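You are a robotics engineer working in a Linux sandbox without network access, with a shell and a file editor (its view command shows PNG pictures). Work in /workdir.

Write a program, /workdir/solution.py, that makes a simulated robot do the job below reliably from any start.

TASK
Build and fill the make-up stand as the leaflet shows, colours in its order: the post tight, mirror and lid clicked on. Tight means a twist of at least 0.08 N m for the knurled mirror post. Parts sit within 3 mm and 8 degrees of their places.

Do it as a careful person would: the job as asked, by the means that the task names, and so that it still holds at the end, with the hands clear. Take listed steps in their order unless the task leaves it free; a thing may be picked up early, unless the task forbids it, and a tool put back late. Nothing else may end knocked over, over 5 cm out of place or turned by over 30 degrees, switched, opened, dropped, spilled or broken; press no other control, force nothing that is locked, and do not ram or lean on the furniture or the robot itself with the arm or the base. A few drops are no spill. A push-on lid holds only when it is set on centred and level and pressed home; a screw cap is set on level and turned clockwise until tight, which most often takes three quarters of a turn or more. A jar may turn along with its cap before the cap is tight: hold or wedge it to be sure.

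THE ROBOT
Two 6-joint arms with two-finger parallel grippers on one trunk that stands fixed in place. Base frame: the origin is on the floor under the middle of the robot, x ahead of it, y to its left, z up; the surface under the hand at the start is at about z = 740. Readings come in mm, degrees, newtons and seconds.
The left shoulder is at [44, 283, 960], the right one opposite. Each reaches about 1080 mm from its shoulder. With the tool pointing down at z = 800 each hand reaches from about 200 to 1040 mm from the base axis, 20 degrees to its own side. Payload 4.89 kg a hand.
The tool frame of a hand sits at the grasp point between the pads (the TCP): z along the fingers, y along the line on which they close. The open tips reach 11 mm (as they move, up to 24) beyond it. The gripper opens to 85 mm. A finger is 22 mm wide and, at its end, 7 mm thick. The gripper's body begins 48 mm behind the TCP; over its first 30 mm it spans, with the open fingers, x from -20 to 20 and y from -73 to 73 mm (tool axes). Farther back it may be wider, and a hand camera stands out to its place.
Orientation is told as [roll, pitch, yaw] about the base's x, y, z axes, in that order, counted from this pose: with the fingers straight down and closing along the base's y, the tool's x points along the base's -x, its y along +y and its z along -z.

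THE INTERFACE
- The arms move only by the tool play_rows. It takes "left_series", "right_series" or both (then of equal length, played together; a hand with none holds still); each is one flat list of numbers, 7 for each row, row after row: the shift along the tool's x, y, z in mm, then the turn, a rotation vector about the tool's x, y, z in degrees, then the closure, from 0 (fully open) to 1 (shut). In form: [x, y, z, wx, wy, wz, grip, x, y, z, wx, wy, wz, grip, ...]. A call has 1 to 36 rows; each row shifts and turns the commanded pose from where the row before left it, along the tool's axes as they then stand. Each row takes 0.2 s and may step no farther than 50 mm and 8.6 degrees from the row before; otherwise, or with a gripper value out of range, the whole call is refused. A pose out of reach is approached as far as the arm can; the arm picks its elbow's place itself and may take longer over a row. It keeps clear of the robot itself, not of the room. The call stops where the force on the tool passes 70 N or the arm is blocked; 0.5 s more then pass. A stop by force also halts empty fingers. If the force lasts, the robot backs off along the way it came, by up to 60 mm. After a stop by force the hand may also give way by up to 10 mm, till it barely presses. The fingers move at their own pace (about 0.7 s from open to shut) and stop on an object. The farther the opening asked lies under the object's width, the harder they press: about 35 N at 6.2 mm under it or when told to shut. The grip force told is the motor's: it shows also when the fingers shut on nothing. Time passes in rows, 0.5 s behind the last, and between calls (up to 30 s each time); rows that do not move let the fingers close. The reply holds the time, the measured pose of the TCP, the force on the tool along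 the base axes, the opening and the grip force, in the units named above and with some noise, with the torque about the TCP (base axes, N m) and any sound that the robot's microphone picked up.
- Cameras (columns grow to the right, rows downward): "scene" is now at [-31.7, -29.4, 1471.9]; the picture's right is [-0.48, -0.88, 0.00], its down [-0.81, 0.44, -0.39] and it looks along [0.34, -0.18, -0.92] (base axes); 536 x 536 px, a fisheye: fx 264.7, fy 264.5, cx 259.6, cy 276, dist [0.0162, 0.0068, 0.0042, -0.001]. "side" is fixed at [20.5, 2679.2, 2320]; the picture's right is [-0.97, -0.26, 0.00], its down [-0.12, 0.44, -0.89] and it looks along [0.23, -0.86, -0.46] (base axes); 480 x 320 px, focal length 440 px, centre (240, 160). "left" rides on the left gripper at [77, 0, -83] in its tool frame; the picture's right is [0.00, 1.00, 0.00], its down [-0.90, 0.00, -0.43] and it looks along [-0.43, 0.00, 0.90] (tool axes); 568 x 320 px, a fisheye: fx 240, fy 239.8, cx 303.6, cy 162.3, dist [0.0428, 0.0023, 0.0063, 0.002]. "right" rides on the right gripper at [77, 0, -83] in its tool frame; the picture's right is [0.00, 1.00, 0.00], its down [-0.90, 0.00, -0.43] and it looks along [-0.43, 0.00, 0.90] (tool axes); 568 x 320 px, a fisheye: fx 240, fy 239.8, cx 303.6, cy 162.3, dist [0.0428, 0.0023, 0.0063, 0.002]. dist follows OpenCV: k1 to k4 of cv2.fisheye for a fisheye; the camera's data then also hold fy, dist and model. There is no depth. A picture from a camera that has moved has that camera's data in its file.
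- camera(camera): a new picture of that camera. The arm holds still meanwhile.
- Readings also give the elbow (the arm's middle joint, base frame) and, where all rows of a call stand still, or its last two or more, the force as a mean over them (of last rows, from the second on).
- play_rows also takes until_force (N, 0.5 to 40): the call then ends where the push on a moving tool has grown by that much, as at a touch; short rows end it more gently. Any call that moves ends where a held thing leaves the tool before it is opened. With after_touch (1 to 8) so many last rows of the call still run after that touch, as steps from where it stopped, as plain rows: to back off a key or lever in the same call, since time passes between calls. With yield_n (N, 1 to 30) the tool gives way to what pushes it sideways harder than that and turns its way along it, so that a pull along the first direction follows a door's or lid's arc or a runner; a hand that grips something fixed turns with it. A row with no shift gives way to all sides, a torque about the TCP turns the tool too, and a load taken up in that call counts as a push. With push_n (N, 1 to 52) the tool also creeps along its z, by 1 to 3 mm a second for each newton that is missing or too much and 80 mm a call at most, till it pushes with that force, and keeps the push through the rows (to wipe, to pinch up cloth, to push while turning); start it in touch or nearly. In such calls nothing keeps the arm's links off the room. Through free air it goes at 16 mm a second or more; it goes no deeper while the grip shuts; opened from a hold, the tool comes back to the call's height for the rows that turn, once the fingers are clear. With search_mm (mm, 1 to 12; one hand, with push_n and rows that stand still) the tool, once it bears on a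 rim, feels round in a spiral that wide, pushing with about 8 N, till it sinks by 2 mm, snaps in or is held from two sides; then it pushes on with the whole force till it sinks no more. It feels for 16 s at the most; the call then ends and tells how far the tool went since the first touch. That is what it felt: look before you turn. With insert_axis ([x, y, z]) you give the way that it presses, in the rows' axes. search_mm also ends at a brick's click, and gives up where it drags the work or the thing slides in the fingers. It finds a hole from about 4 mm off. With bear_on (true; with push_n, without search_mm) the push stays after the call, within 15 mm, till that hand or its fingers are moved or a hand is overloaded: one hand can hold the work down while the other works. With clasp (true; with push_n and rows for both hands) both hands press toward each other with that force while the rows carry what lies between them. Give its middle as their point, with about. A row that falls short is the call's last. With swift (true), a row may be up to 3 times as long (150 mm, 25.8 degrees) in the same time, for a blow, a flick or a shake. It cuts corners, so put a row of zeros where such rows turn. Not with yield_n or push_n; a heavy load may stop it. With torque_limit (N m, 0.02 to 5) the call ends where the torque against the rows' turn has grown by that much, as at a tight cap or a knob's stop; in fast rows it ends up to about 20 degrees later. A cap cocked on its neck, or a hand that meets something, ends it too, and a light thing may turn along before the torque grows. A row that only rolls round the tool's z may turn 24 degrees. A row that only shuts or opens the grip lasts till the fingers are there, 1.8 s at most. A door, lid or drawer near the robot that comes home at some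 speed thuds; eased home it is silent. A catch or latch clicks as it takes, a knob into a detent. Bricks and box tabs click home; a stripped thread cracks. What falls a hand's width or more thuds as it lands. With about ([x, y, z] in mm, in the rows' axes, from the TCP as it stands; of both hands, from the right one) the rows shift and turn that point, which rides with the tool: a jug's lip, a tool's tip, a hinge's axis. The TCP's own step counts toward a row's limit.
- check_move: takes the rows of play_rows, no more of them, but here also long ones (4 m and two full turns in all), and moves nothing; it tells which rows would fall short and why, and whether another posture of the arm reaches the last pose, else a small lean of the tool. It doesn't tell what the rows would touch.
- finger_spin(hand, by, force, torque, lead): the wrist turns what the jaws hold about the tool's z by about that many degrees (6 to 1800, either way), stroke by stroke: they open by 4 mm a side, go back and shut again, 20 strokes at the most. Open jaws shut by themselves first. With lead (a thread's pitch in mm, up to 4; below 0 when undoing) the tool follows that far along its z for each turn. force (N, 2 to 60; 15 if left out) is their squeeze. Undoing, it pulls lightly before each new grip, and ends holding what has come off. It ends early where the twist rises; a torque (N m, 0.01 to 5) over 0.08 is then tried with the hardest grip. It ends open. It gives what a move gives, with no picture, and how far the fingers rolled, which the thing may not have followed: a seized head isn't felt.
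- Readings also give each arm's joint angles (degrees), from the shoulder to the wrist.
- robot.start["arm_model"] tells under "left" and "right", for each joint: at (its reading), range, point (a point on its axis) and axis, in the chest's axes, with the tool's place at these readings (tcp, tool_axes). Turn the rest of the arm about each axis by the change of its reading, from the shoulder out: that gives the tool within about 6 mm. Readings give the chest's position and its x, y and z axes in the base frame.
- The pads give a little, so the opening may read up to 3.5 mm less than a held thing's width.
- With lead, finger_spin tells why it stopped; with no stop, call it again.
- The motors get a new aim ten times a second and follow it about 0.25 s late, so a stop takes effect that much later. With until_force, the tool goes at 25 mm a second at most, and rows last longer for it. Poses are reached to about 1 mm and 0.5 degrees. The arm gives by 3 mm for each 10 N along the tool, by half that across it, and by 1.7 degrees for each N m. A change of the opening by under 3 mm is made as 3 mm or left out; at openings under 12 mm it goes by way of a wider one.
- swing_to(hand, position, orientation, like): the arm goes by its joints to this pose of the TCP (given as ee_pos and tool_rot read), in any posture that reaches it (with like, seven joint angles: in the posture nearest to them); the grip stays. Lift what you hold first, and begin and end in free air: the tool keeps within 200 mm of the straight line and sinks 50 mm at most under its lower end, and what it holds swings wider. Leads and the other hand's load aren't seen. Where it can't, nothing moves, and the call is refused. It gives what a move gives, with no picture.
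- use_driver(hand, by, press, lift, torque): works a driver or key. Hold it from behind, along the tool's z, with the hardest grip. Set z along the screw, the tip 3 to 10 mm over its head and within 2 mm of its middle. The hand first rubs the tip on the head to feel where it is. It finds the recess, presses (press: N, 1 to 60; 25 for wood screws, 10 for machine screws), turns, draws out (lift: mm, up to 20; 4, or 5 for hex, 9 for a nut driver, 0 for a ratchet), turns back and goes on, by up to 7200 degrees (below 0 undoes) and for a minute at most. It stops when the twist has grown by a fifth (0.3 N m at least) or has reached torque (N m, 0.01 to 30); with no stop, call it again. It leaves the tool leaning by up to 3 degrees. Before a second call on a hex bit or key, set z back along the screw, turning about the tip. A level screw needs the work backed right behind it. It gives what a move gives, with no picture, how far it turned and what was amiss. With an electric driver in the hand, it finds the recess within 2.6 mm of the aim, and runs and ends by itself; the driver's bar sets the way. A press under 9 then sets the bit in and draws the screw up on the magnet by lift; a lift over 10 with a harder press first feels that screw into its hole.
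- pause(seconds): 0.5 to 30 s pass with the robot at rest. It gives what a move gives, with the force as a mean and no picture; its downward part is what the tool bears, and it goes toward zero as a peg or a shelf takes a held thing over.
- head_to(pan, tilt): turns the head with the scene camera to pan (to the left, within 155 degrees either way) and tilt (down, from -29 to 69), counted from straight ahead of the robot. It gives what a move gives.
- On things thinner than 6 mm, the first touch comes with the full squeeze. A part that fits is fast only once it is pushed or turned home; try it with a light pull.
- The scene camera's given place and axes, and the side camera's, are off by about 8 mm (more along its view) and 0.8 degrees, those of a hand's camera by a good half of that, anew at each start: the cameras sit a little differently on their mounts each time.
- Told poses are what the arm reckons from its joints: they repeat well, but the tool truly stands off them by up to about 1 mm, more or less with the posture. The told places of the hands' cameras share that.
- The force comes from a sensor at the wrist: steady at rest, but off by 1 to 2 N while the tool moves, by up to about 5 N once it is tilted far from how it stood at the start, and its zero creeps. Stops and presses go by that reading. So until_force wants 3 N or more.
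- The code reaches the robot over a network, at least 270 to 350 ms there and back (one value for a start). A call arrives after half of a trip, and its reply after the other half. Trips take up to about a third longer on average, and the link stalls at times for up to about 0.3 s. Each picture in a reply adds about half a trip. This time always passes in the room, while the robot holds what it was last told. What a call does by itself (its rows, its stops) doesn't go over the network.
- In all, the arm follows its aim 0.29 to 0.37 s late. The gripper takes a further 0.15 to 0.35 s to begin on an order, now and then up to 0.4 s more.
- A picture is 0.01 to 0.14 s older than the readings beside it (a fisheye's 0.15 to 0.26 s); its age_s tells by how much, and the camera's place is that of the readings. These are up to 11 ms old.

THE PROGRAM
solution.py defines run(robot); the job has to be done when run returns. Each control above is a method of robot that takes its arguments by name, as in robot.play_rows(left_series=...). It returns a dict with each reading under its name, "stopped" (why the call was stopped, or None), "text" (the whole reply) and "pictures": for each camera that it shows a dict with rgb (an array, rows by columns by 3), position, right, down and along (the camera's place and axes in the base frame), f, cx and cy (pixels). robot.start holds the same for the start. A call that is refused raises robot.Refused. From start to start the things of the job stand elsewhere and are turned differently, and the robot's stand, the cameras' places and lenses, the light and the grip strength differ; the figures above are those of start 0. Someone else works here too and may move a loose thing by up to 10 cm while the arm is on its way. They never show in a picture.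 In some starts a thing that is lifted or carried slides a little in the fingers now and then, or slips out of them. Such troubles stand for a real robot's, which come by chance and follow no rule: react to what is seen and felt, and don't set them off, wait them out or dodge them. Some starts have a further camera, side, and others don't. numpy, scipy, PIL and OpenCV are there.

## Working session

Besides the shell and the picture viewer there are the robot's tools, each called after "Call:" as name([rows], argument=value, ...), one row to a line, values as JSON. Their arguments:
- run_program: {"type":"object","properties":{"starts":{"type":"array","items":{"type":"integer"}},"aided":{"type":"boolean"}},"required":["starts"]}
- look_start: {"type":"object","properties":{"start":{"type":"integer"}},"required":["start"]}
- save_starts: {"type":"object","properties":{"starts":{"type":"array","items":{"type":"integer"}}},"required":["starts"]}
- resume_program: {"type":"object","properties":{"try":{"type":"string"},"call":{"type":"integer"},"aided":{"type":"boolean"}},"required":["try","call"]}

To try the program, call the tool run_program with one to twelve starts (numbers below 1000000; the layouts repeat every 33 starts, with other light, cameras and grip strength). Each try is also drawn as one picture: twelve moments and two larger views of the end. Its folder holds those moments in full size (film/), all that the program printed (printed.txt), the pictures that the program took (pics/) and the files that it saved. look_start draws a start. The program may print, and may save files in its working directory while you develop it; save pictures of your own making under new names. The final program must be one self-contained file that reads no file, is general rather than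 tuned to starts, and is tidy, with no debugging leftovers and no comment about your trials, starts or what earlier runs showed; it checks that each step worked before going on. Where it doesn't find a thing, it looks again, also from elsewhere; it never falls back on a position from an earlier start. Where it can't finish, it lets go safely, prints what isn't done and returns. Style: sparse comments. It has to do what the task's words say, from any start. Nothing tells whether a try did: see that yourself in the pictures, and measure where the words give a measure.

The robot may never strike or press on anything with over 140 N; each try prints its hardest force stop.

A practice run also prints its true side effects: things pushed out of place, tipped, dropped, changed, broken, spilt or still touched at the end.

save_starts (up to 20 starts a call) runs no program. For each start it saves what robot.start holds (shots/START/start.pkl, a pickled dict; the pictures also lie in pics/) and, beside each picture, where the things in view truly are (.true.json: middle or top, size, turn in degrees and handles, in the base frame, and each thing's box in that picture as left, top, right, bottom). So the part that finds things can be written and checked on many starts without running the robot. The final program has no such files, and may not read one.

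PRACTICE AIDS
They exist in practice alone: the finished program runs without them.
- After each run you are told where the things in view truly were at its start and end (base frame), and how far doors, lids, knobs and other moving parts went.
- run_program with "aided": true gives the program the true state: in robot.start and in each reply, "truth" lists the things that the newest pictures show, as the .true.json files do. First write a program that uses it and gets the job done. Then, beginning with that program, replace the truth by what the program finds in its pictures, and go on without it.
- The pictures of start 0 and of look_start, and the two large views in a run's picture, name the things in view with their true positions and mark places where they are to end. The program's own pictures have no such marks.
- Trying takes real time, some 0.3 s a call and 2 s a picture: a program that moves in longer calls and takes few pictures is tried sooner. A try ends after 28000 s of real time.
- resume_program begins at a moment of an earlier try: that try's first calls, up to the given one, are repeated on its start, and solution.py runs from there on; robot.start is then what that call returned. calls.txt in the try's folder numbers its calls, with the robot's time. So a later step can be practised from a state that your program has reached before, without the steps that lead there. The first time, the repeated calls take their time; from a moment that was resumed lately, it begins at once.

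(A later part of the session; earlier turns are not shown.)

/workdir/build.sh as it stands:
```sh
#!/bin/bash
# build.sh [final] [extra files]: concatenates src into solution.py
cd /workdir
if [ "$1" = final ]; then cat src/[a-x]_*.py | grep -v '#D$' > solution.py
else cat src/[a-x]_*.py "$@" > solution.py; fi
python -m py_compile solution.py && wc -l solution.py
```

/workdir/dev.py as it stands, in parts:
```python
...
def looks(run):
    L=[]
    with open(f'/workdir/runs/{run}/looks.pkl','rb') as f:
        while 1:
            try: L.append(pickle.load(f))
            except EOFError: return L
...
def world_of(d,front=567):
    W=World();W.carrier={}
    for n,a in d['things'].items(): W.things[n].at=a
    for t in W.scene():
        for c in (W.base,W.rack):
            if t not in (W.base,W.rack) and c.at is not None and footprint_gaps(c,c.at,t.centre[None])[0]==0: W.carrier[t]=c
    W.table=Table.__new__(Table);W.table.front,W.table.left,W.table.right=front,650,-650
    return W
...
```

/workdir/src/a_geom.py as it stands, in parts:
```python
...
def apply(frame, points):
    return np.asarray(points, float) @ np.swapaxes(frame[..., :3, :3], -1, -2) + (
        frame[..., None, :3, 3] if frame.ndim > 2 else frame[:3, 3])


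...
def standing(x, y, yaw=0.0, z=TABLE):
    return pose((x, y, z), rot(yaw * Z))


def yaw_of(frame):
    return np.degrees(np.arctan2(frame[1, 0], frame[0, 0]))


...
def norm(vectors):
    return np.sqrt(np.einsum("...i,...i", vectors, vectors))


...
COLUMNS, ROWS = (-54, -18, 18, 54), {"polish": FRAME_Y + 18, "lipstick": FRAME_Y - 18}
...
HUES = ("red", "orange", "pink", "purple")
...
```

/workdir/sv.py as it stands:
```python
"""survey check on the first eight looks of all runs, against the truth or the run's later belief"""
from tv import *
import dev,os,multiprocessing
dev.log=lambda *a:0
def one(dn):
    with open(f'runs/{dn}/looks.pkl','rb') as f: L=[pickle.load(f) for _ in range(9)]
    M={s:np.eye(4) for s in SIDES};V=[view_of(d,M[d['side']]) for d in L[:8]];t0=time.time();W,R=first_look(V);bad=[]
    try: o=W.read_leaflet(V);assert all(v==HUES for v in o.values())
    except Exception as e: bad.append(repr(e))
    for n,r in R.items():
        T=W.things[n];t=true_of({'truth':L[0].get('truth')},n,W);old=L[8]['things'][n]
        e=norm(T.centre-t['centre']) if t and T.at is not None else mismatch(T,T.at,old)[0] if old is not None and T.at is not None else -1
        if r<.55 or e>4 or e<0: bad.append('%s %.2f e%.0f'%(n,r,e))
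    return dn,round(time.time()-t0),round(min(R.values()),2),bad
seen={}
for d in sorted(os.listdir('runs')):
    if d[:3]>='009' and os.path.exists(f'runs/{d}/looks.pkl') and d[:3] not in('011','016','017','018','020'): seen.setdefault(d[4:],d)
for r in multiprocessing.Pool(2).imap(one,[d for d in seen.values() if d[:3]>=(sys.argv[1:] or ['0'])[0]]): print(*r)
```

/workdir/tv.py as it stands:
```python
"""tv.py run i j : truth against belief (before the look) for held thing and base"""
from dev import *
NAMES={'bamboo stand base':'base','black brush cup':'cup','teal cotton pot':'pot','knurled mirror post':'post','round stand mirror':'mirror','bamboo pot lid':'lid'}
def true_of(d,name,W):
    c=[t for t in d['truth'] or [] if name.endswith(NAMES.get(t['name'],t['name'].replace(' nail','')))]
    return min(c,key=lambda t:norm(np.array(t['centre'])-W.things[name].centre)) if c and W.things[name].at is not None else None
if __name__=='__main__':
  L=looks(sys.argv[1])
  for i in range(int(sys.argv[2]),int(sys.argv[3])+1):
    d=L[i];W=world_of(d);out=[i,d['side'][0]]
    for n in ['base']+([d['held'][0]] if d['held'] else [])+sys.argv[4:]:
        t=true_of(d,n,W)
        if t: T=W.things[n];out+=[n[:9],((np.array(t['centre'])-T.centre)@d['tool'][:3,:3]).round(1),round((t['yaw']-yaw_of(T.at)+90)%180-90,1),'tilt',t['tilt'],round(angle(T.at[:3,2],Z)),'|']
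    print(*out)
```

```bash
cd /workdir && export OMP_NUM_THREADS=1; python ih3.py 019 2>&1 | head -7; python - <<'E'
from tv import *
# distance of the last truth of seated lipsticks and polishes from their seats
for dn in sorted(glob.glob('runs/019*')):
    L=looks(dn[5:]);d=L[-1]
    if len(L)<100: continue
    W=world_of(d);b=true_of(d,'base',W);B=standing(*b['centre'][:2],yaw_of(W.base.at));o=[]
    for row in ROWS:
        for h,x in zip(HUES,COLUMNS):
            if W.things[f'{h} {row}'].at is None: continue
            t=true_of(d,f'{h} {row}',W);e=norm((np.array(t['centre'])-apply(B,(x,ROWS[row],0)))[:2])
            if e<9: o.append(round(e,1))
    print(dn[9:],o)
E
```

```text
polish 34 true seen lowered
 [ 0.47  0.17  0.36 -0.07 -0.14  0.02] 
 [0.75 0.89 0.64 0.49 0.38 0.37] [0.45 0.65]
lipstick 28 true seen lowered
 [ 0.35 -0.15  0.12 -0.13 -0.3  -0.11] 
 [0.83 0.67 0.53 0.51 0.32 0.29] [0.52 0.51]
[[ 0.6 -0.5  0.   0.2 -0.4  0.1]
start100 [0.7, 1.8]
start101 [2.0, 2.0, 0.6, 0.7, 0.7, 0.6, 0.6, 0.7]
start102 [0.5, 1.6, 0.5, 0.4, 0.3, 1.9, 0.8, 0.3]
start103 [0.7, 0.6, 0.4, 0.6, 1.4, 0.8, 2.2, 1.4]
start104 [1.4, 1.7, 2.3, 2.3, 1.6, 1.3, 1.4, 0.8]
start106 [1.3, 0.7, 0.7, 0.5, 0.5, 1.9, 1.4, 2.2]
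start107 [1.4, 0.5, 2.0, 1.5, 0.4, 0.9, 1.0, 1.4]
start108 [0.9, 2.0, 1.3, 0.9, 1.1, 1.3, 1.8]
start109 [1.5, 1.5, 1.0, 0.1, 0.9, 1.1, 1.0, 0.2]
```

```bash
cd /workdir && ./build.sh
```

```text
2157 solution.py
```

Call:
run_program(starts=[110,113,114,116,117,118,119,120,121,122,123,124], aided=true)

```text
start 110: the program ran to its end; ended at 1699 s after 595 calls; force stops 0; side effects: none; picture: runs/021_start110/film.png
truly, at the start (base frame, mm): bamboo stand base middle [788.0, -34.0, 755.0], turned -91.0 degrees; long divider middle [790.0, 224.0, 763.0], turned -91.0 degrees; short divider middle [746.0, 264.0, 763.0], turned -91.0 degrees; short divider middle [701.0, 265.0, 763.0], turned -91.0 degrees; short divider middle [658.0, 266.0, 763.0], turned -91.0 degrees; black brush cup middle [908.0, 163.0, 783.0], turned -23.0 degrees; teal cotton pot middle [988.0, -334.0, 768.0], turned -59.0 degrees; red lipstick middle [783.0, -239.0, 776.0], turned 44.0 degrees; red nail polish middle [933.0, -223.0, 776.0], turned 45.0 degrees; orange lipstick middle [746.0, -454.0, 776.0], turned -158.0 degrees; orange nail polish middle [675.0, -433.0, 776.0], turned -20.0 degrees; pink lipstick middle [854.0, -234.0, 776.0], turned -165.0 degrees; pink nail polish middle [929.0, 13.0, 776.0], turned 161.0 degrees; purple lipstick middle [639.0, -193.0, 776.0], turned -19.0 degrees; purple nail polish middle [612.0, -23.0, 776.0], turned 171.0 degrees; knurled mirror post middle [766.0, 364.0, 752.0], turned -4.0 degrees
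truly, at the end (base frame, mm): bamboo stand base middle [786.0, -30.0, 755.0], turned -91.0 degrees; long divider middle [756.0, -29.0, 769.0], turned -91.0 degrees; short divider middle [756.0, -29.0, 769.0], turned -1.0 degrees; short divider middle [757.0, 7.0, 769.0], turned -1.0 degrees; short divider middle [756.0, -65.0, 769.0], turned -1.0 degrees; black brush cup middle [828.0, 78.0, 796.0], turned -44.0 degrees; teal cotton pot middle [824.0, -138.0, 781.0], turned -50.0 degrees; red lipstick middle [739.0, 25.0, 790.0], turned 40.0 degrees; red nail polish middle [776.0, 24.0, 790.0], turned 55.0 degrees; orange lipstick middle [739.0, -11.0, 790.0], turned -106.0 degrees; orange nail polish middle [774.0, -12.0, 790.0], turned -11.0 degrees; pink lipstick middle [739.0, -46.0, 790.0], turned 150.0 degrees; pink nail polish middle [773.0, -48.0, 790.0], turned -170.0 degrees; purple lipstick middle [738.0, -82.0, 790.0], turned -76.0 degrees; purple nail polish middle [773.0, -84.0, 790.0], turned -161.0 degrees; knurled mirror post middle [836.0, -31.0, 791.0], turned -161.0 degrees

start 113: the program ran to its end; ended at 1804 s after 611 calls; force stops 0; side effects: none; picture: runs/021_start113/film.png
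truly, at the start (base frame, mm): bamboo stand base middle [737.0, -147.0, 755.0], turned 50.0 degrees; long divider middle [848.0, 168.0, 763.0], turned -94.0 degrees; short divider middle [806.0, 211.0, 763.0], turned -94.0 degrees; short divider middle [761.0, 214.0, 763.0], turned -94.0 degrees; short divider middle [718.0, 217.0, 763.0], turned -94.0 degrees; black brush cup middle [637.0, 137.0, 783.0], turned 78.0 degrees; teal cotton pot middle [965.0, -236.0, 768.0], turned 20.0 degrees; red lipstick middle [613.0, -432.0, 776.0], turned -27.0 degrees; red nail polish middle [685.0, -388.0, 776.0], turned 73.0 degrees; orange lipstick middle [827.0, -348.0, 776.0], turned -82.0 degrees; orange nail polish middle [806.0, -562.0, 776.0], turned -63.0 degrees; pink lipstick middle [779.0, -415.0, 776.0], turned -117.0 degrees; pink nail polish middle [950.0, -305.0, 776.0], turned -120.0 degrees; purple lipstick middle [737.0, -461.0, 776.0], turned 86.0 degrees; purple nail polish middle [911.0, -437.0, 776.0], turned 177.0 degrees; knurled mirror post middle [918.0, 75.0, 751.0], turned 178.0 degrees
truly, at the end (base frame, mm): bamboo stand base middle [729.0, -139.0, 755.0], turned 51.0 degrees; long divider middle [753.0, -157.0, 769.0], turned -129.0 degrees; short divider middle [753.0, -157.0, 769.0], turned -39.0 degrees; short divider middle [730.0, -185.0, 769.0], turned -39.0 degrees; short divider middle [776.0, -129.0, 769.0], turned -39.0 degrees; black brush cup middle [630.0, -197.0, 796.0], turned 70.0 degrees; teal cotton pot middle [765.0, -30.0, 781.0], turned 126.0 degrees; red lipstick middle [733.0, -211.0, 790.0], turned -38.0 degrees; red nail polish middle [704.0, -187.0, 790.0], turned 52.0 degrees; orange lipstick middle [755.0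, -183.0, 790.0], turned -78.0 degrees; orange nail polish middle [726.0, -160.0, 790.0], turned 98.0 degrees; pink lipstick middle [777.0, -154.0, 790.0], turned -23.0 degrees; pink nail polish middle [749.0, -132.0, 790.0], turned 21.0 degrees; purple lipstick middle [800.0, -126.0, 790.0], turned 15.0 degrees; purple nail polish middle [772.0, -103.0, 790.0], turned 141.0 degrees; knurled mirror post middle [690.0, -107.0, 791.0], turned -162.0 degrees

start 114: the program ran to its end; ended at 1664 s after 582 calls; force stops 0; side effects: none; picture: runs/021_start114/film.png
truly, at the start (base frame, mm): bamboo stand base middle [788.0, -106.0, 755.0], turned -85.0 degrees; long divider middle [910.0, 212.0, 763.0], turned -65.0 degrees; short divider middle [852.0, 230.0, 763.0], turned -65.0 degrees; short divider middle [812.0, 211.0, 763.0], turned -65.0 degrees; short divider middle [773.0, 193.0, 763.0], turned -65.0 degrees; black brush cup middle [635.0, 1.0, 783.0], turned -68.0 degrees; teal cotton pot middle [646.0, -234.0, 768.0], turned 53.0 degrees; red lipstick middle [914.0, -357.0, 776.0], turned -170.0 degrees; red nail polish middle [894.0, -433.0, 776.0], turned -147.0 degrees; orange lipstick middle [653.0, -487.0, 776.0], turned 127.0 degrees; orange nail polish middle [723.0, -309.0, 776.0], turned 157.0 degrees; pink lipstick middle [723.0, -429.0, 776.0], turned 88.0 degrees; pink nail polish middle [658.0, -127.0, 776.0], turned -126.0 degrees; purple lipstick middle [774.0, -532.0, 776.0], turned -24.0 degrees; purple nail polish middle [965.0, -146.0, 776.0], turned 21.0 degrees; knurled mirror post middle [623.0, 91.0, 751.0], turned 145.0 degrees
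truly, at the end (base frame, mm): bamboo stand base middle [779.0, -105.0, 755.0], turned -85.0 degrees; long divider middle [749.0, -108.0, 769.0], turned -85.0 degrees; short divider middle [749.0, -108.0, 769.0], turned 5.0 degrees; short divider middle [746.0, -72.0, 769.0], turned 5.0 degrees; short divider middle [752.0, -144.0, 769.0], turned 5.0 degrees; black brush cup middle [809.0, 5.0, 796.0], turned -89.0 degrees; teal cotton pot middle [827.0, -209.0, 781.0], turned 39.0 degrees; red lipstick middle [726.0, -56.0, 790.0], turned -169.0 degrees; red nail polish middle [762.0, -53.0, 790.0], turned -135.0 degrees; orange lipstick middle [729.0, -91.0, 790.0], turned 107.0 degrees; orange nail polish middle [765.0, -88.0, 790.0], turned 167.0 degrees; pink lipstick middle [732.0, -127.0, 790.0], turned 59.0 degrees; pink nail polish middle [768.0, -124.0, 790.0], turned -129.0 degrees; purple lipstick middle [735.0, -163.0, 790.0], turned -49.0 degrees; purple nail polish middle [771.0, -160.0, 790.0], turned 56.0 degrees; knurled mirror post middle [828.0, -101.0, 791.0], turned 30.0 degrees

start 116: the program ran to its end; ended at 1762 s after 602 calls; force stops 0; side effects: none; picture: runs/021_start116/film.png
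truly, at the start (base frame, mm): bamboo stand base middle [859.0, 135.0, 755.0], turned -91.0 degrees; long divider middle [955.0, 385.0, 763.0], turned -90.0 degrees; short divider middle [910.0, 425.0, 763.0], turned -90.0 degrees; short divider middle [865.0, 425.0, 763.0], turned -90.0 degrees; short divider middle [822.0, 425.0, 763.0], turned -90.0 degrees; black brush cup middle [668.0, 205.0, 783.0], turned 116.0 degrees; teal cotton pot middle [984.0, 48.0, 768.0], turned 13.0 degrees; red lipstick middle [712.0, -350.0, 776.0], turned 30.0 degrees; red nail polish middle [737.0, 177.0, 776.0], turned -33.0 degrees; orange lipstick middle [705.0, 10.0, 776.0], turned -99.0 degrees; orange nail polish middle [1039.0, -138.0, 776.0], turned 147.0 degrees; pink lipstick middle [976.0, -287.0, 776.0], turned -70.0 degrees; pink nail polish middle [915.0, -79.0, 776.0], turned -75.0 degrees; purple lipstick middle [710.0, -173.0, 776.0], turned 106.0 degrees; purple nail polish middle [785.0, -158.0, 776.0], turned -84.0 degrees; knurled mirror post middle [865.0, 563.0, 751.0], turned 153.0 degrees
truly, at the end (base frame, mm): bamboo stand base middle [851.0, 135.0, 755.0], turned -91.0 degrees; long divider middle [822.0, 135.0, 769.0], turned -91.0 degrees; short divider middle [822.0, 135.0, 769.0], turned 179.0 degrees; short divider middle [822.0, 171.0, 769.0], turned 179.0 degrees; short divider middle [821.0, 99.0, 769.0], turned 179.0 degrees; black brush cup middle [892.0, 243.0, 796.0], turned 91.0 degrees; teal cotton pot middle [890.0, 27.0, 781.0], turned 88.0 degrees; red lipstick middle [804.0, 189.0, 790.0], turned 71.0 degrees; red nail polish middle [840.0, 190.0, 790.0], turned -31.0 degrees; orange lipstick middle [804.0, 154.0, 790.0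], turned -122.0 degrees; orange nail polish middle [838.0, 151.0, 790.0], turned 155.0 degrees; pink lipstick middle [803.0, 117.0, 790.0], turned -19.0 degrees; pink nail polish middle [839.0, 116.0, 790.0], turned -46.0 degrees; purple lipstick middle [802.0, 81.0, 790.0], turned 96.0 degrees; purple nail polish middle [839.0, 80.0, 790.0], turned -36.0 degrees; knurled mirror post middle [901.0, 134.0, 791.0], turned 116.0 degrees

start 117: the program ran to its end; ended at 1813 s after 600 calls; force stops 0; side effects: none; picture: runs/021_start117/film.png
truly, at the start (base frame, mm): bamboo stand base middle [834.0, 75.0, 755.0], turned 83.0 degrees; long divider middle [949.0, 366.0, 763.0], turned -99.0 degrees; short divider middle [911.0, 413.0, 763.0], turned -99.0 degrees; short divider middle [866.0, 420.0, 763.0], turned -99.0 degrees; short divider middle [824.0, 426.0, 763.0], turned -99.0 degrees; black brush cup middle [715.0, 348.0, 783.0], turned 110.0 degrees; teal cotton pot middle [627.0, 5.0, 768.0], turned -86.0 degrees; red lipstick middle [755.0, -300.0, 776.0], turned 72.0 degrees; red nail polish middle [797.0, -145.0, 776.0], turned -137.0 degrees; orange lipstick middle [872.0, -179.0, 776.0], turned 100.0 degrees; orange nail polish middle [649.0, -358.0, 776.0], turned -8.0 degrees; pink lipstick middle [757.0, -349.0, 776.0], turned -76.0 degrees; pink nail polish middle [698.0, 229.0, 776.0], turned 132.0 degrees; purple lipstick middle [897.0, -289.0, 776.0], turned 15.0 degrees; purple nail polish middle [669.0, -78.0, 776.0], turned 179.0 degrees; knurled mirror post middle [621.0, 215.0, 751.0], turned 142.0 degrees
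truly, at the end (base frame, mm): bamboo stand base middle [828.0, 80.0, 755.0], turned 80.0 degrees; long divider middle [858.0, 74.0, 769.0], turned -100.0 degrees; short divider middle [858.0, 75.0, 769.0], turned 170.0 degrees; short divider middle [852.0, 39.0, 769.0], turned 170.0 degrees; short divider middle [864.0, 110.0, 769.0], turned 170.0 degrees; black brush cup middle [771.0, -19.0, 796.0], turned 67.0 degrees; teal cotton pot middle [807.0, 193.0, 781.0], turned -130.0 degrees; red lipstick middle [867.0, 19.0, 790.0], turned 175.0 degrees; red nail polish middle [831.0, 25.0, 790.0], turned -141.0 degrees; orange lipstick middle [873.0, 53.0, 790.0], turned 173.0 degrees; orange nail polish middle [838.0, 61.0, 790.0], turned -98.0 degrees; pink lipstick middle [879.0, 89.0, 790.0], turned 16.0 degrees; pink nail polish middle [844.0, 97.0, 790.0], turned -24.0 degrees; purple lipstick middle [885.0, 123.0, 790.0], turned 95.0 degrees; purple nail polish middle [850.0, 133.0, 790.0], turned 77.0 degrees; knurled mirror post middle [779.0, 88.0, 791.0], turned 90.0 degrees

start 118: the program ran to its end; ended at 1835 s after 614 calls; force stops 0; side effects: none; picture: runs/021_start118/film.png
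truly, at the start (base frame, mm): bamboo stand base middle [841.0, -18.0, 755.0], turned 20.0 degrees; long divider middle [942.0, 263.0, 763.0], turned -93.0 degrees; short divider middle [899.0, 306.0, 763.0], turned -93.0 degrees; short divider middle [854.0, 308.0, 763.0], turned -93.0 degrees; short divider middle [812.0, 311.0, 763.0], turned -93.0 degrees; black brush cup middle [699.0, 253.0, 783.0], turned 9.0 degrees; teal cotton pot middle [767.0, -417.0, 768.0], turned 101.0 degrees; red lipstick middle [656.0, -356.0, 776.0], turned -157.0 degrees; red nail polish middle [884.0, -243.0, 776.0], turned -80.0 degrees; orange lipstick middle [617.0, 131.0, 776.0], turned -74.0 degrees; orange nail polish middle [959.0, -306.0, 776.0], turned -84.0 degrees; pink lipstick middle [716.0, -325.0, 776.0], turned -41.0 degrees; pink nail polish middle [650.0, -252.0, 776.0], turned 39.0 degrees; purple lipstick middle [834.0, -390.0, 776.0], turned -171.0 degrees; purple nail polish middle [810.0, -236.0, 776.0], turned 11.0 degrees; knurled mirror post middle [624.0, 203.0, 751.0], turned 164.0 degrees
truly, at the end (base frame, mm): bamboo stand base middle [773.0, -46.0, 755.0], turned 63.0 degrees; long divider middle [799.0, -60.0, 769.0], turned -117.0 degrees; short divider middle [799.0, -60.0, 769.0], turned 153.0 degrees; short divider middle [783.0, -92.0, 769.0], turned 153.0 degrees; short divider middle [815.0, -27.0, 769.0], turned 153.0 degrees; black brush cup middle [688.0, -125.0, 796.0], turned 40.0 degrees; teal cotton pot middle [785.0, 68.0, 781.0], turned 129.0 degrees; red lipstick middle [790.0, -115.0, 790.0], turned -166.0 degrees; red nail polish middle [758.0, -100.0, 790.0], turned -94.0 degrees; orange lipstick middle [807.0, -84.0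, 790.0], turned -89.0 degrees; orange nail polish middle [775.0, -68.0, 790.0], turned 34.0 degrees; pink lipstick middle [822.0, -51.0, 790.0], turned -107.0 degrees; pink nail polish middle [791.0, -36.0, 790.0], turned -169.0 degrees; purple lipstick middle [840.0, -19.0, 790.0], turned 132.0 degrees; purple nail polish middle [807.0, -3.0, 790.0], turned -29.0 degrees; knurled mirror post middle [728.0, -24.0, 791.0], turned 30.0 degrees

start 119: the program ran to its end; ended at 1633 s after 567 calls; force stops 0; side effects: none; picture: runs/021_start119/film.png
truly, at the start (base frame, mm): bamboo stand base middle [744.0, 124.0, 755.0], turned -95.0 degrees; long divider middle [872.0, 430.0, 763.0], turned -71.0 degrees; short divider middle [816.0, 453.0, 763.0], turned -71.0 degrees; short divider middle [774.0, 439.0, 763.0], turned -71.0 degrees; short divider middle [733.0, 425.0, 763.0], turned -71.0 degrees; black brush cup middle [602.0, 205.0, 783.0], turned -1.0 degrees; teal cotton pot middle [938.0, 169.0, 768.0], turned 6.0 degrees; red lipstick middle [628.0, -223.0, 776.0], turned -157.0 degrees; red nail polish middle [881.0, -44.0, 776.0], turned 130.0 degrees; orange lipstick middle [603.0, 148.0, 776.0], turned -104.0 degrees; orange nail polish middle [668.0, -277.0, 776.0], turned -82.0 degrees; pink lipstick middle [763.0, -225.0, 776.0], turned -148.0 degrees; pink nail polish middle [861.0, -314.0, 776.0], turned -93.0 degrees; purple lipstick middle [871.0, 10.0, 776.0], turned -80.0 degrees; purple nail polish middle [613.0, 58.0, 776.0], turned 46.0 degrees; knurled mirror post middle [587.0, 373.0, 751.0], turned 163.0 degrees
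truly, at the end (base frame, mm): bamboo stand base middle [740.0, 128.0, 755.0], turned -94.0 degrees; long divider middle [710.0, 130.0, 769.0], turned -94.0 degrees; short divider middle [710.0, 130.0, 769.0], turned -4.0 degrees; short divider middle [713.0, 165.0, 769.0], turned -4.0 degrees; short divider middle [707.0, 94.0, 769.0], turned -4.0 degrees; black brush cup middle [788.0, 233.0, 796.0], turned -20.0 degrees; teal cotton pot middle [772.0, 18.0, 781.0], turned 58.0 degrees; red lipstick middle [696.0, 185.0, 790.0], turned -142.0 degrees; red nail polish middle [732.0, 181.0, 790.0], turned 137.0 degrees; orange lipstick middle [693.0, 150.0, 790.0], turned -140.0 degrees; orange nail polish middle [728.0, 146.0, 790.0], turned -82.0 degrees; pink lipstick middle [691.0, 113.0, 790.0], turned -113.0 degrees; pink nail polish middle [726.0, 110.0, 790.0], turned -93.0 degrees; purple lipstick middle [689.0, 78.0, 790.0], turned -114.0 degrees; purple nail polish middle [725.0, 74.0, 790.0], turned 64.0 degrees; knurled mirror post middle [790.0, 124.0, 791.0], turned 171.0 degrees

start 120: the program ran to its end; ended at 1696 s after 576 calls; force stops 0; side effects: none; picture: runs/021_start120/film.png
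truly, at the start (base frame, mm): bamboo stand base middle [770.0, -175.0, 755.0], turned -175.0 degrees; long divider middle [872.0, 232.0, 763.0], turned -88.0 degrees; short divider middle [826.0, 270.0, 763.0], turned -88.0 degrees; short divider middle [781.0, 268.0, 763.0], turned -88.0 degrees; short divider middle [738.0, 267.0, 763.0], turned -88.0 degrees; black brush cup middle [624.0, 174.0, 783.0], turned 118.0 degrees; teal cotton pot middle [813.0, -504.0, 768.0], turned -32.0 degrees; red lipstick middle [716.0, -337.0, 776.0], turned -118.0 degrees; red nail polish middle [1005.0, -248.0, 776.0], turned -69.0 degrees; orange lipstick middle [701.0, -382.0, 776.0], turned -168.0 degrees; orange nail polish middle [966.0, -307.0, 776.0], turned -98.0 degrees; pink lipstick middle [650.0, -505.0, 776.0], turned -49.0 degrees; pink nail polish middle [622.0, -321.0, 776.0], turned -174.0 degrees; purple lipstick middle [853.0, -384.0, 776.0], turned 77.0 degrees; purple nail polish middle [977.0, -527.0, 776.0], turned 148.0 degrees; knurled mirror post middle [851.0, 3.0, 751.0], turned 145.0 degrees
truly, at the end (base frame, mm): bamboo stand base middle [769.0, -169.0, 755.0], turned -174.0 degrees; long divider middle [766.0, -139.0, 769.0], turned 6.0 degrees; short divider middle [766.0, -139.0, 769.0], turned -84.0 degrees; short divider middle [802.0, -135.0, 769.0], turned -84.0 degrees; short divider middle [730.0, -142.0, 769.0], turned -84.0 degrees; black brush cup middle [880.0, -197.0, 796.0], turned 138.0 degrees; teal cotton pot middle [665.0, -220.0, 781.0], turned -23.0 degrees; red lipstick middle [817.0, -116.0, 790.0], turned 131.0 degrees; red nail polish middle [821.0, -151.0, 790.0], turned -126.0 degrees; orange lipstick middle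 [780.0, -120.0, 790.0], turned 165.0 degrees; orange nail polish middle [785.0, -155.0, 790.0], turned -154.0 degrees; pink lipstick middle [746.0, -123.0, 790.0], turned 26.0 degrees; pink nail polish middle [749.0, -158.0, 790.0], turned 136.0 degrees; purple lipstick middle [708.0, -127.0, 790.0], turned 130.0 degrees; purple nail polish middle [713.0, -162.0, 790.0], turned 155.0 degrees; knurled mirror post middle [774.0, -218.0, 791.0], turned -164.0 degrees

start 121: the program ran to its end; ended at 1637 s after 581 calls; force stops 0; side effects: none; picture: runs/021_start121/film.png
truly, at the start (base frame, mm): bamboo stand base middle [820.0, 99.0, 755.0], turned -89.0 degrees; long divider middle [879.0, 403.0, 763.0], turned -97.0 degrees; short divider middle [839.0, 448.0, 763.0], turned -97.0 degrees; short divider middle [794.0, 453.0, 763.0], turned -97.0 degrees; short divider middle [752.0, 458.0, 763.0], turned -97.0 degrees; black brush cup middle [626.0, 374.0, 783.0], turned 164.0 degrees; teal cotton pot middle [885.0, -178.0, 768.0], turned 86.0 degrees; red lipstick middle [809.0, -264.0, 776.0], turned -1.0 degrees; red nail polish middle [674.0, -67.0, 776.0], turned 71.0 degrees; orange lipstick middle [684.0, -158.0, 776.0], turned -124.0 degrees; orange nail polish middle [655.0, 10.0, 776.0], turned 31.0 degrees; pink lipstick middle [762.0, -209.0, 776.0], turned -42.0 degrees; pink nail polish middle [601.0, -195.0, 776.0], turned -137.0 degrees; purple lipstick middle [624.0, 132.0, 776.0], turned 179.0 degrees; purple nail polish middle [704.0, -370.0, 776.0], turned -35.0 degrees; knurled mirror post middle [676.0, 219.0, 751.0], turned -78.0 degrees
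truly, at the end (base frame, mm): bamboo stand base middle [817.0, 98.0, 755.0], turned -89.0 degrees; long divider middle [788.0, 98.0, 769.0], turned -89.0 degrees; short divider middle [788.0, 98.0, 769.0], turned -179.0 degrees; short divider middle [787.0, 134.0, 769.0], turned -179.0 degrees; short divider middle [788.0, 62.0, 769.0], turned -179.0 degrees; black brush cup middle [855.0, 206.0, 796.0], turned 117.0 degrees; teal cotton pot middle [859.0, -9.0, 781.0], turned 127.0 degrees; red lipstick middle [768.0, 150.0, 790.0], turned 12.0 degrees; red nail polish middle [804.0, 152.0, 790.0], turned 98.0 degrees; orange lipstick middle [770.0, 115.0, 790.0], turned -139.0 degrees; orange nail polish middle [804.0, 116.0, 790.0], turned 63.0 degrees; pink lipstick middle [771.0, 80.0, 790.0], turned -91.0 degrees; pink nail polish middle [805.0, 80.0, 790.0], turned -93.0 degrees; purple lipstick middle [770.0, 44.0, 790.0], turned -175.0 degrees; purple nail polish middle [806.0, 44.0, 790.0], turned 39.0 degrees; knurled mirror post middle [867.0, 99.0, 791.0], turned -152.0 degrees

start 122: the program ran to its end; ended at 2224 s after 772 calls; force stops 0; side effects: none; picture: runs/021_start122/film.png
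truly, at the start (base frame, mm): bamboo stand base middle [907.0, -98.0, 755.0], turned -60.0 degrees; long divider middle [900.0, 221.0, 763.0], turned -75.0 degrees; short divider middle [846.0, 248.0, 763.0], turned -75.0 degrees; short divider middle [803.0, 237.0, 763.0], turned -75.0 degrees; short divider middle [761.0, 226.0, 763.0], turned -75.0 degrees; black brush cup middle [653.0, -97.0, 783.0], turned -88.0 degrees; teal cotton pot middle [690.0, -255.0, 768.0], turned -40.0 degrees; red lipstick middle [793.0, -537.0, 776.0], turned -95.0 degrees; red nail polish middle [725.0, -88.0, 776.0], turned -89.0 degrees; orange lipstick middle [662.0, 55.0, 776.0], turned 22.0 degrees; orange nail polish middle [615.0, -435.0, 776.0], turned -167.0 degrees; pink lipstick middle [611.0, -220.0, 776.0], turned -147.0 degrees; pink nail polish middle [927.0, -422.0, 776.0], turned -6.0 degrees; purple lipstick middle [635.0, -376.0, 776.0], turned -15.0 degrees; purple nail polish middle [971.0, -373.0, 776.0], turned -65.0 degrees; knurled mirror post middle [698.0, -16.0, 751.0], turned 93.0 degrees
truly, at the end (base frame, mm): bamboo stand base middle [836.0, -62.0, 755.0], turned -76.0 degrees; long divider middle [807.0, -70.0, 769.0], turned -76.0 degrees; short divider middle [808.0, -70.0, 769.0], turned 14.0 degrees; short divider middle [799.0, -35.0, 769.0], turned 14.0 degrees; short divider middle [816.0, -105.0, 769.0], turned 14.0 degrees; black brush cup middle [848.0, 52.0, 796.0], turned -93.0 degrees; teal cotton pot middle [901.0, -158.0, 781.0], turned 18.0 degrees; red lipstick middle [777.0, -23.0, 790.0], turned -75.0 degrees; red nail polish middle [811.0, -13.0, 790.0], turned -98.0 degrees; orange lipstick middle [786.0, -57.0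, 790.0], turned 14.0 degrees; orange nail polish middle [821.0, -47.0, 790.0], turned -137.0 degrees; pink lipstick middle [795.0, -91.0, 790.0], turned -93.0 degrees; pink nail polish middle [829.0, -84.0, 790.0], turned 11.0 degrees; purple lipstick middle [803.0, -126.0, 790.0], turned -38.0 degrees; purple nail polish middle [839.0, -118.0, 790.0], turned 28.0 degrees; knurled mirror post middle [885.0, -50.0, 791.0], turned -170.0 degrees

start 123: the program ran to its end; ended at 2209 s after 761 calls; force stops 0; side effects: none; picture: runs/021_start123/film.png
truly, at the start (base frame, mm): bamboo stand base middle [793.0, 45.0, 755.0], turned -87.0 degrees; long divider middle [806.0, 303.0, 763.0], turned -93.0 degrees; short divider middle [763.0, 345.0, 763.0], turned -93.0 degrees; short divider middle [718.0, 348.0, 763.0], turned -93.0 degrees; short divider middle [675.0, 350.0, 763.0], turned -93.0 degrees; black brush cup middle [790.0, 483.0, 783.0], turned 88.0 degrees; teal cotton pot middle [939.0, 14.0, 768.0], turned -174.0 degrees; red lipstick middle [777.0, -195.0, 776.0], turned 94.0 degrees; red nail polish middle [819.0, -267.0, 776.0], turned 158.0 degrees; orange lipstick middle [654.0, -337.0, 776.0], turned 162.0 degrees; orange nail polish middle [755.0, -253.0, 776.0], turned 145.0 degrees; pink lipstick middle [914.0, -307.0, 776.0], turned 148.0 degrees; pink nail polish middle [679.0, -200.0, 776.0], turned 37.0 degrees; purple lipstick middle [734.0, -364.0, 776.0], turned -113.0 degrees; purple nail polish middle [903.0, -235.0, 776.0], turned -90.0 degrees; knurled mirror post middle [637.0, -42.0, 751.0], turned 68.0 degrees
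truly, at the end (base frame, mm): bamboo stand base middle [782.0, 44.0, 755.0], turned -88.0 degrees; long divider middle [752.0, 43.0, 769.0], turned -88.0 degrees; short divider middle [752.0, 43.0, 769.0], turned -178.0 degrees; short divider middle [751.0, 79.0, 769.0], turned -178.0 degrees; short divider middle [754.0, 7.0, 769.0], turned -178.0 degrees; black brush cup middle [816.0, 154.0, 796.0], turned 44.0 degrees; teal cotton pot middle [826.0, -62.0, 781.0], turned 164.0 degrees; red lipstick middle [731.0, 96.0, 790.0], turned 84.0 degrees; red nail polish middle [767.0, 98.0, 790.0], turned 166.0 degrees; orange lipstick middle [733.0, 59.0, 790.0], turned -147.0 degrees; orange nail polish middle [769.0, 61.0, 790.0], turned 142.0 degrees; pink lipstick middle [735.0, 25.0, 790.0], turned 108.0 degrees; pink nail polish middle [770.0, 26.0, 790.0], turned 31.0 degrees; purple lipstick middle [736.0, -13.0, 790.0], turned -65.0 degrees; purple nail polish middle [773.0, -12.0, 790.0], turned -36.0 degrees; knurled mirror post middle [832.0, 46.0, 791.0], turned 177.0 degrees

start 124: the program ran to its end; ended at 1844 s after 632 calls; force stops 0; side effects: none; picture: runs/021_start124/film.png
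truly, at the start (base frame, mm): bamboo stand base middle [853.0, -114.0, 755.0], turned 4.0 degrees; long divider middle [918.0, 238.0, 763.0], turned -69.0 degrees; short divider middle [862.0, 260.0, 763.0], turned -69.0 degrees; short divider middle [820.0, 244.0, 763.0], turned -69.0 degrees; short divider middle [780.0, 229.0, 763.0], turned -69.0 degrees; black brush cup middle [627.0, 150.0, 783.0], turned -19.0 degrees; teal cotton pot middle [801.0, -362.0, 768.0], turned -149.0 degrees; red lipstick middle [777.0, -251.0, 776.0], turned 136.0 degrees; red nail polish middle [653.0, -192.0, 776.0], turned -122.0 degrees; orange lipstick middle [648.0, -70.0, 776.0], turned 5.0 degrees; orange nail polish middle [760.0, -433.0, 776.0], turned -1.0 degrees; pink lipstick middle [900.0, -338.0, 776.0], turned -53.0 degrees; pink nail polish middle [924.0, -233.0, 776.0], turned 18.0 degrees; purple lipstick middle [835.0, -241.0, 776.0], turned 173.0 degrees; purple nail polish middle [990.0, -525.0, 776.0], turned 20.0 degrees; knurled mirror post middle [830.0, 57.0, 751.0], turned 80.0 degrees
truly, at the end (base frame, mm): bamboo stand base middle [803.0, -49.0, 755.0], turned 6.0 degrees; long divider middle [806.0, -78.0, 769.0], turned 6.0 degrees; short divider middle [806.0, -78.0, 769.0], turned -85.0 degrees; short divider middle [770.0, -82.0, 769.0], turned -84.0 degrees; black brush cup middle [692.0, -19.0, 796.0], turned -21.0 degrees; teal cotton pot middle [906.0, 1.0, 781.0], turned 126.0 degrees; red lipstick middle [754.0, -102.0, 790.0], turned -158.0 degrees; red nail polish middle [750.0, -66.0, 790.0], turned -81.0 degrees; orange lipstick middle [789.0, -98.0, 790.0], turned 30.0 degrees; orange nail polish middle [786.0, -62.0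, 790.0], turned 72.0 degrees; pink lipstick middle [825.0, -95.0, 790.0], turned -6.0 degrees; pink nail polish middle [822.0, -59.0, 790.0], turned 106.0 degrees; purple lipstick middle [860.0, -92.0, 790.0], turned -139.0 degrees; purple nail polish middle [857.0, -56.0, 790.0], turned 126.0 degrees; knurled mirror post middle [798.0, 1.0, 791.0], turned -164.0 degrees; round stand mirror middle [798.0, 1.0, 868.0], turned 6.0 degrees
```

```bash
cd /workdir; ls; ls runs | tail -20
```

```text
__pycache__
allfake.sh
ba.py
bench.py
build.sh
cal20.npy
cal20r.npy
cam.py
cases.pkl
col.py
colours.pkl
colp.py
colq.py
colr.py
cols.py
cs.py
cv.py
dcol.py
dev.py
dimfit.py
dims.py
dr.py
dv.py
ed.py
fake.py
feat.py
fin.py
found.pkl
ih.py
ih2.py
ih3.py
kin.py
lay.py
lg.sh
lib0.py
lib1.py
lv.py
meas.py
mkcases.py
mo.py
mont.py
pal.py
pb.py
pics
rb.py
runs
sh.py
shots
solution.py
src
start0
sv.py
t1.py
t2.py
t3.py
t4.py
texcal.pkl
texcal.py
tr.sh
truths.py
tv.py
wp.py
x_div.py
x_drop.py
x_exp.py
019_start103
019_start104
019_start105
019_start106
019_start107
019_start108
019_start109
020_start101
021_start110
021_start113
021_start114
021_start116
021_start117
021_start118
021_start119
021_start120
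021_start121
021_start122
021_start123
021_start124
```

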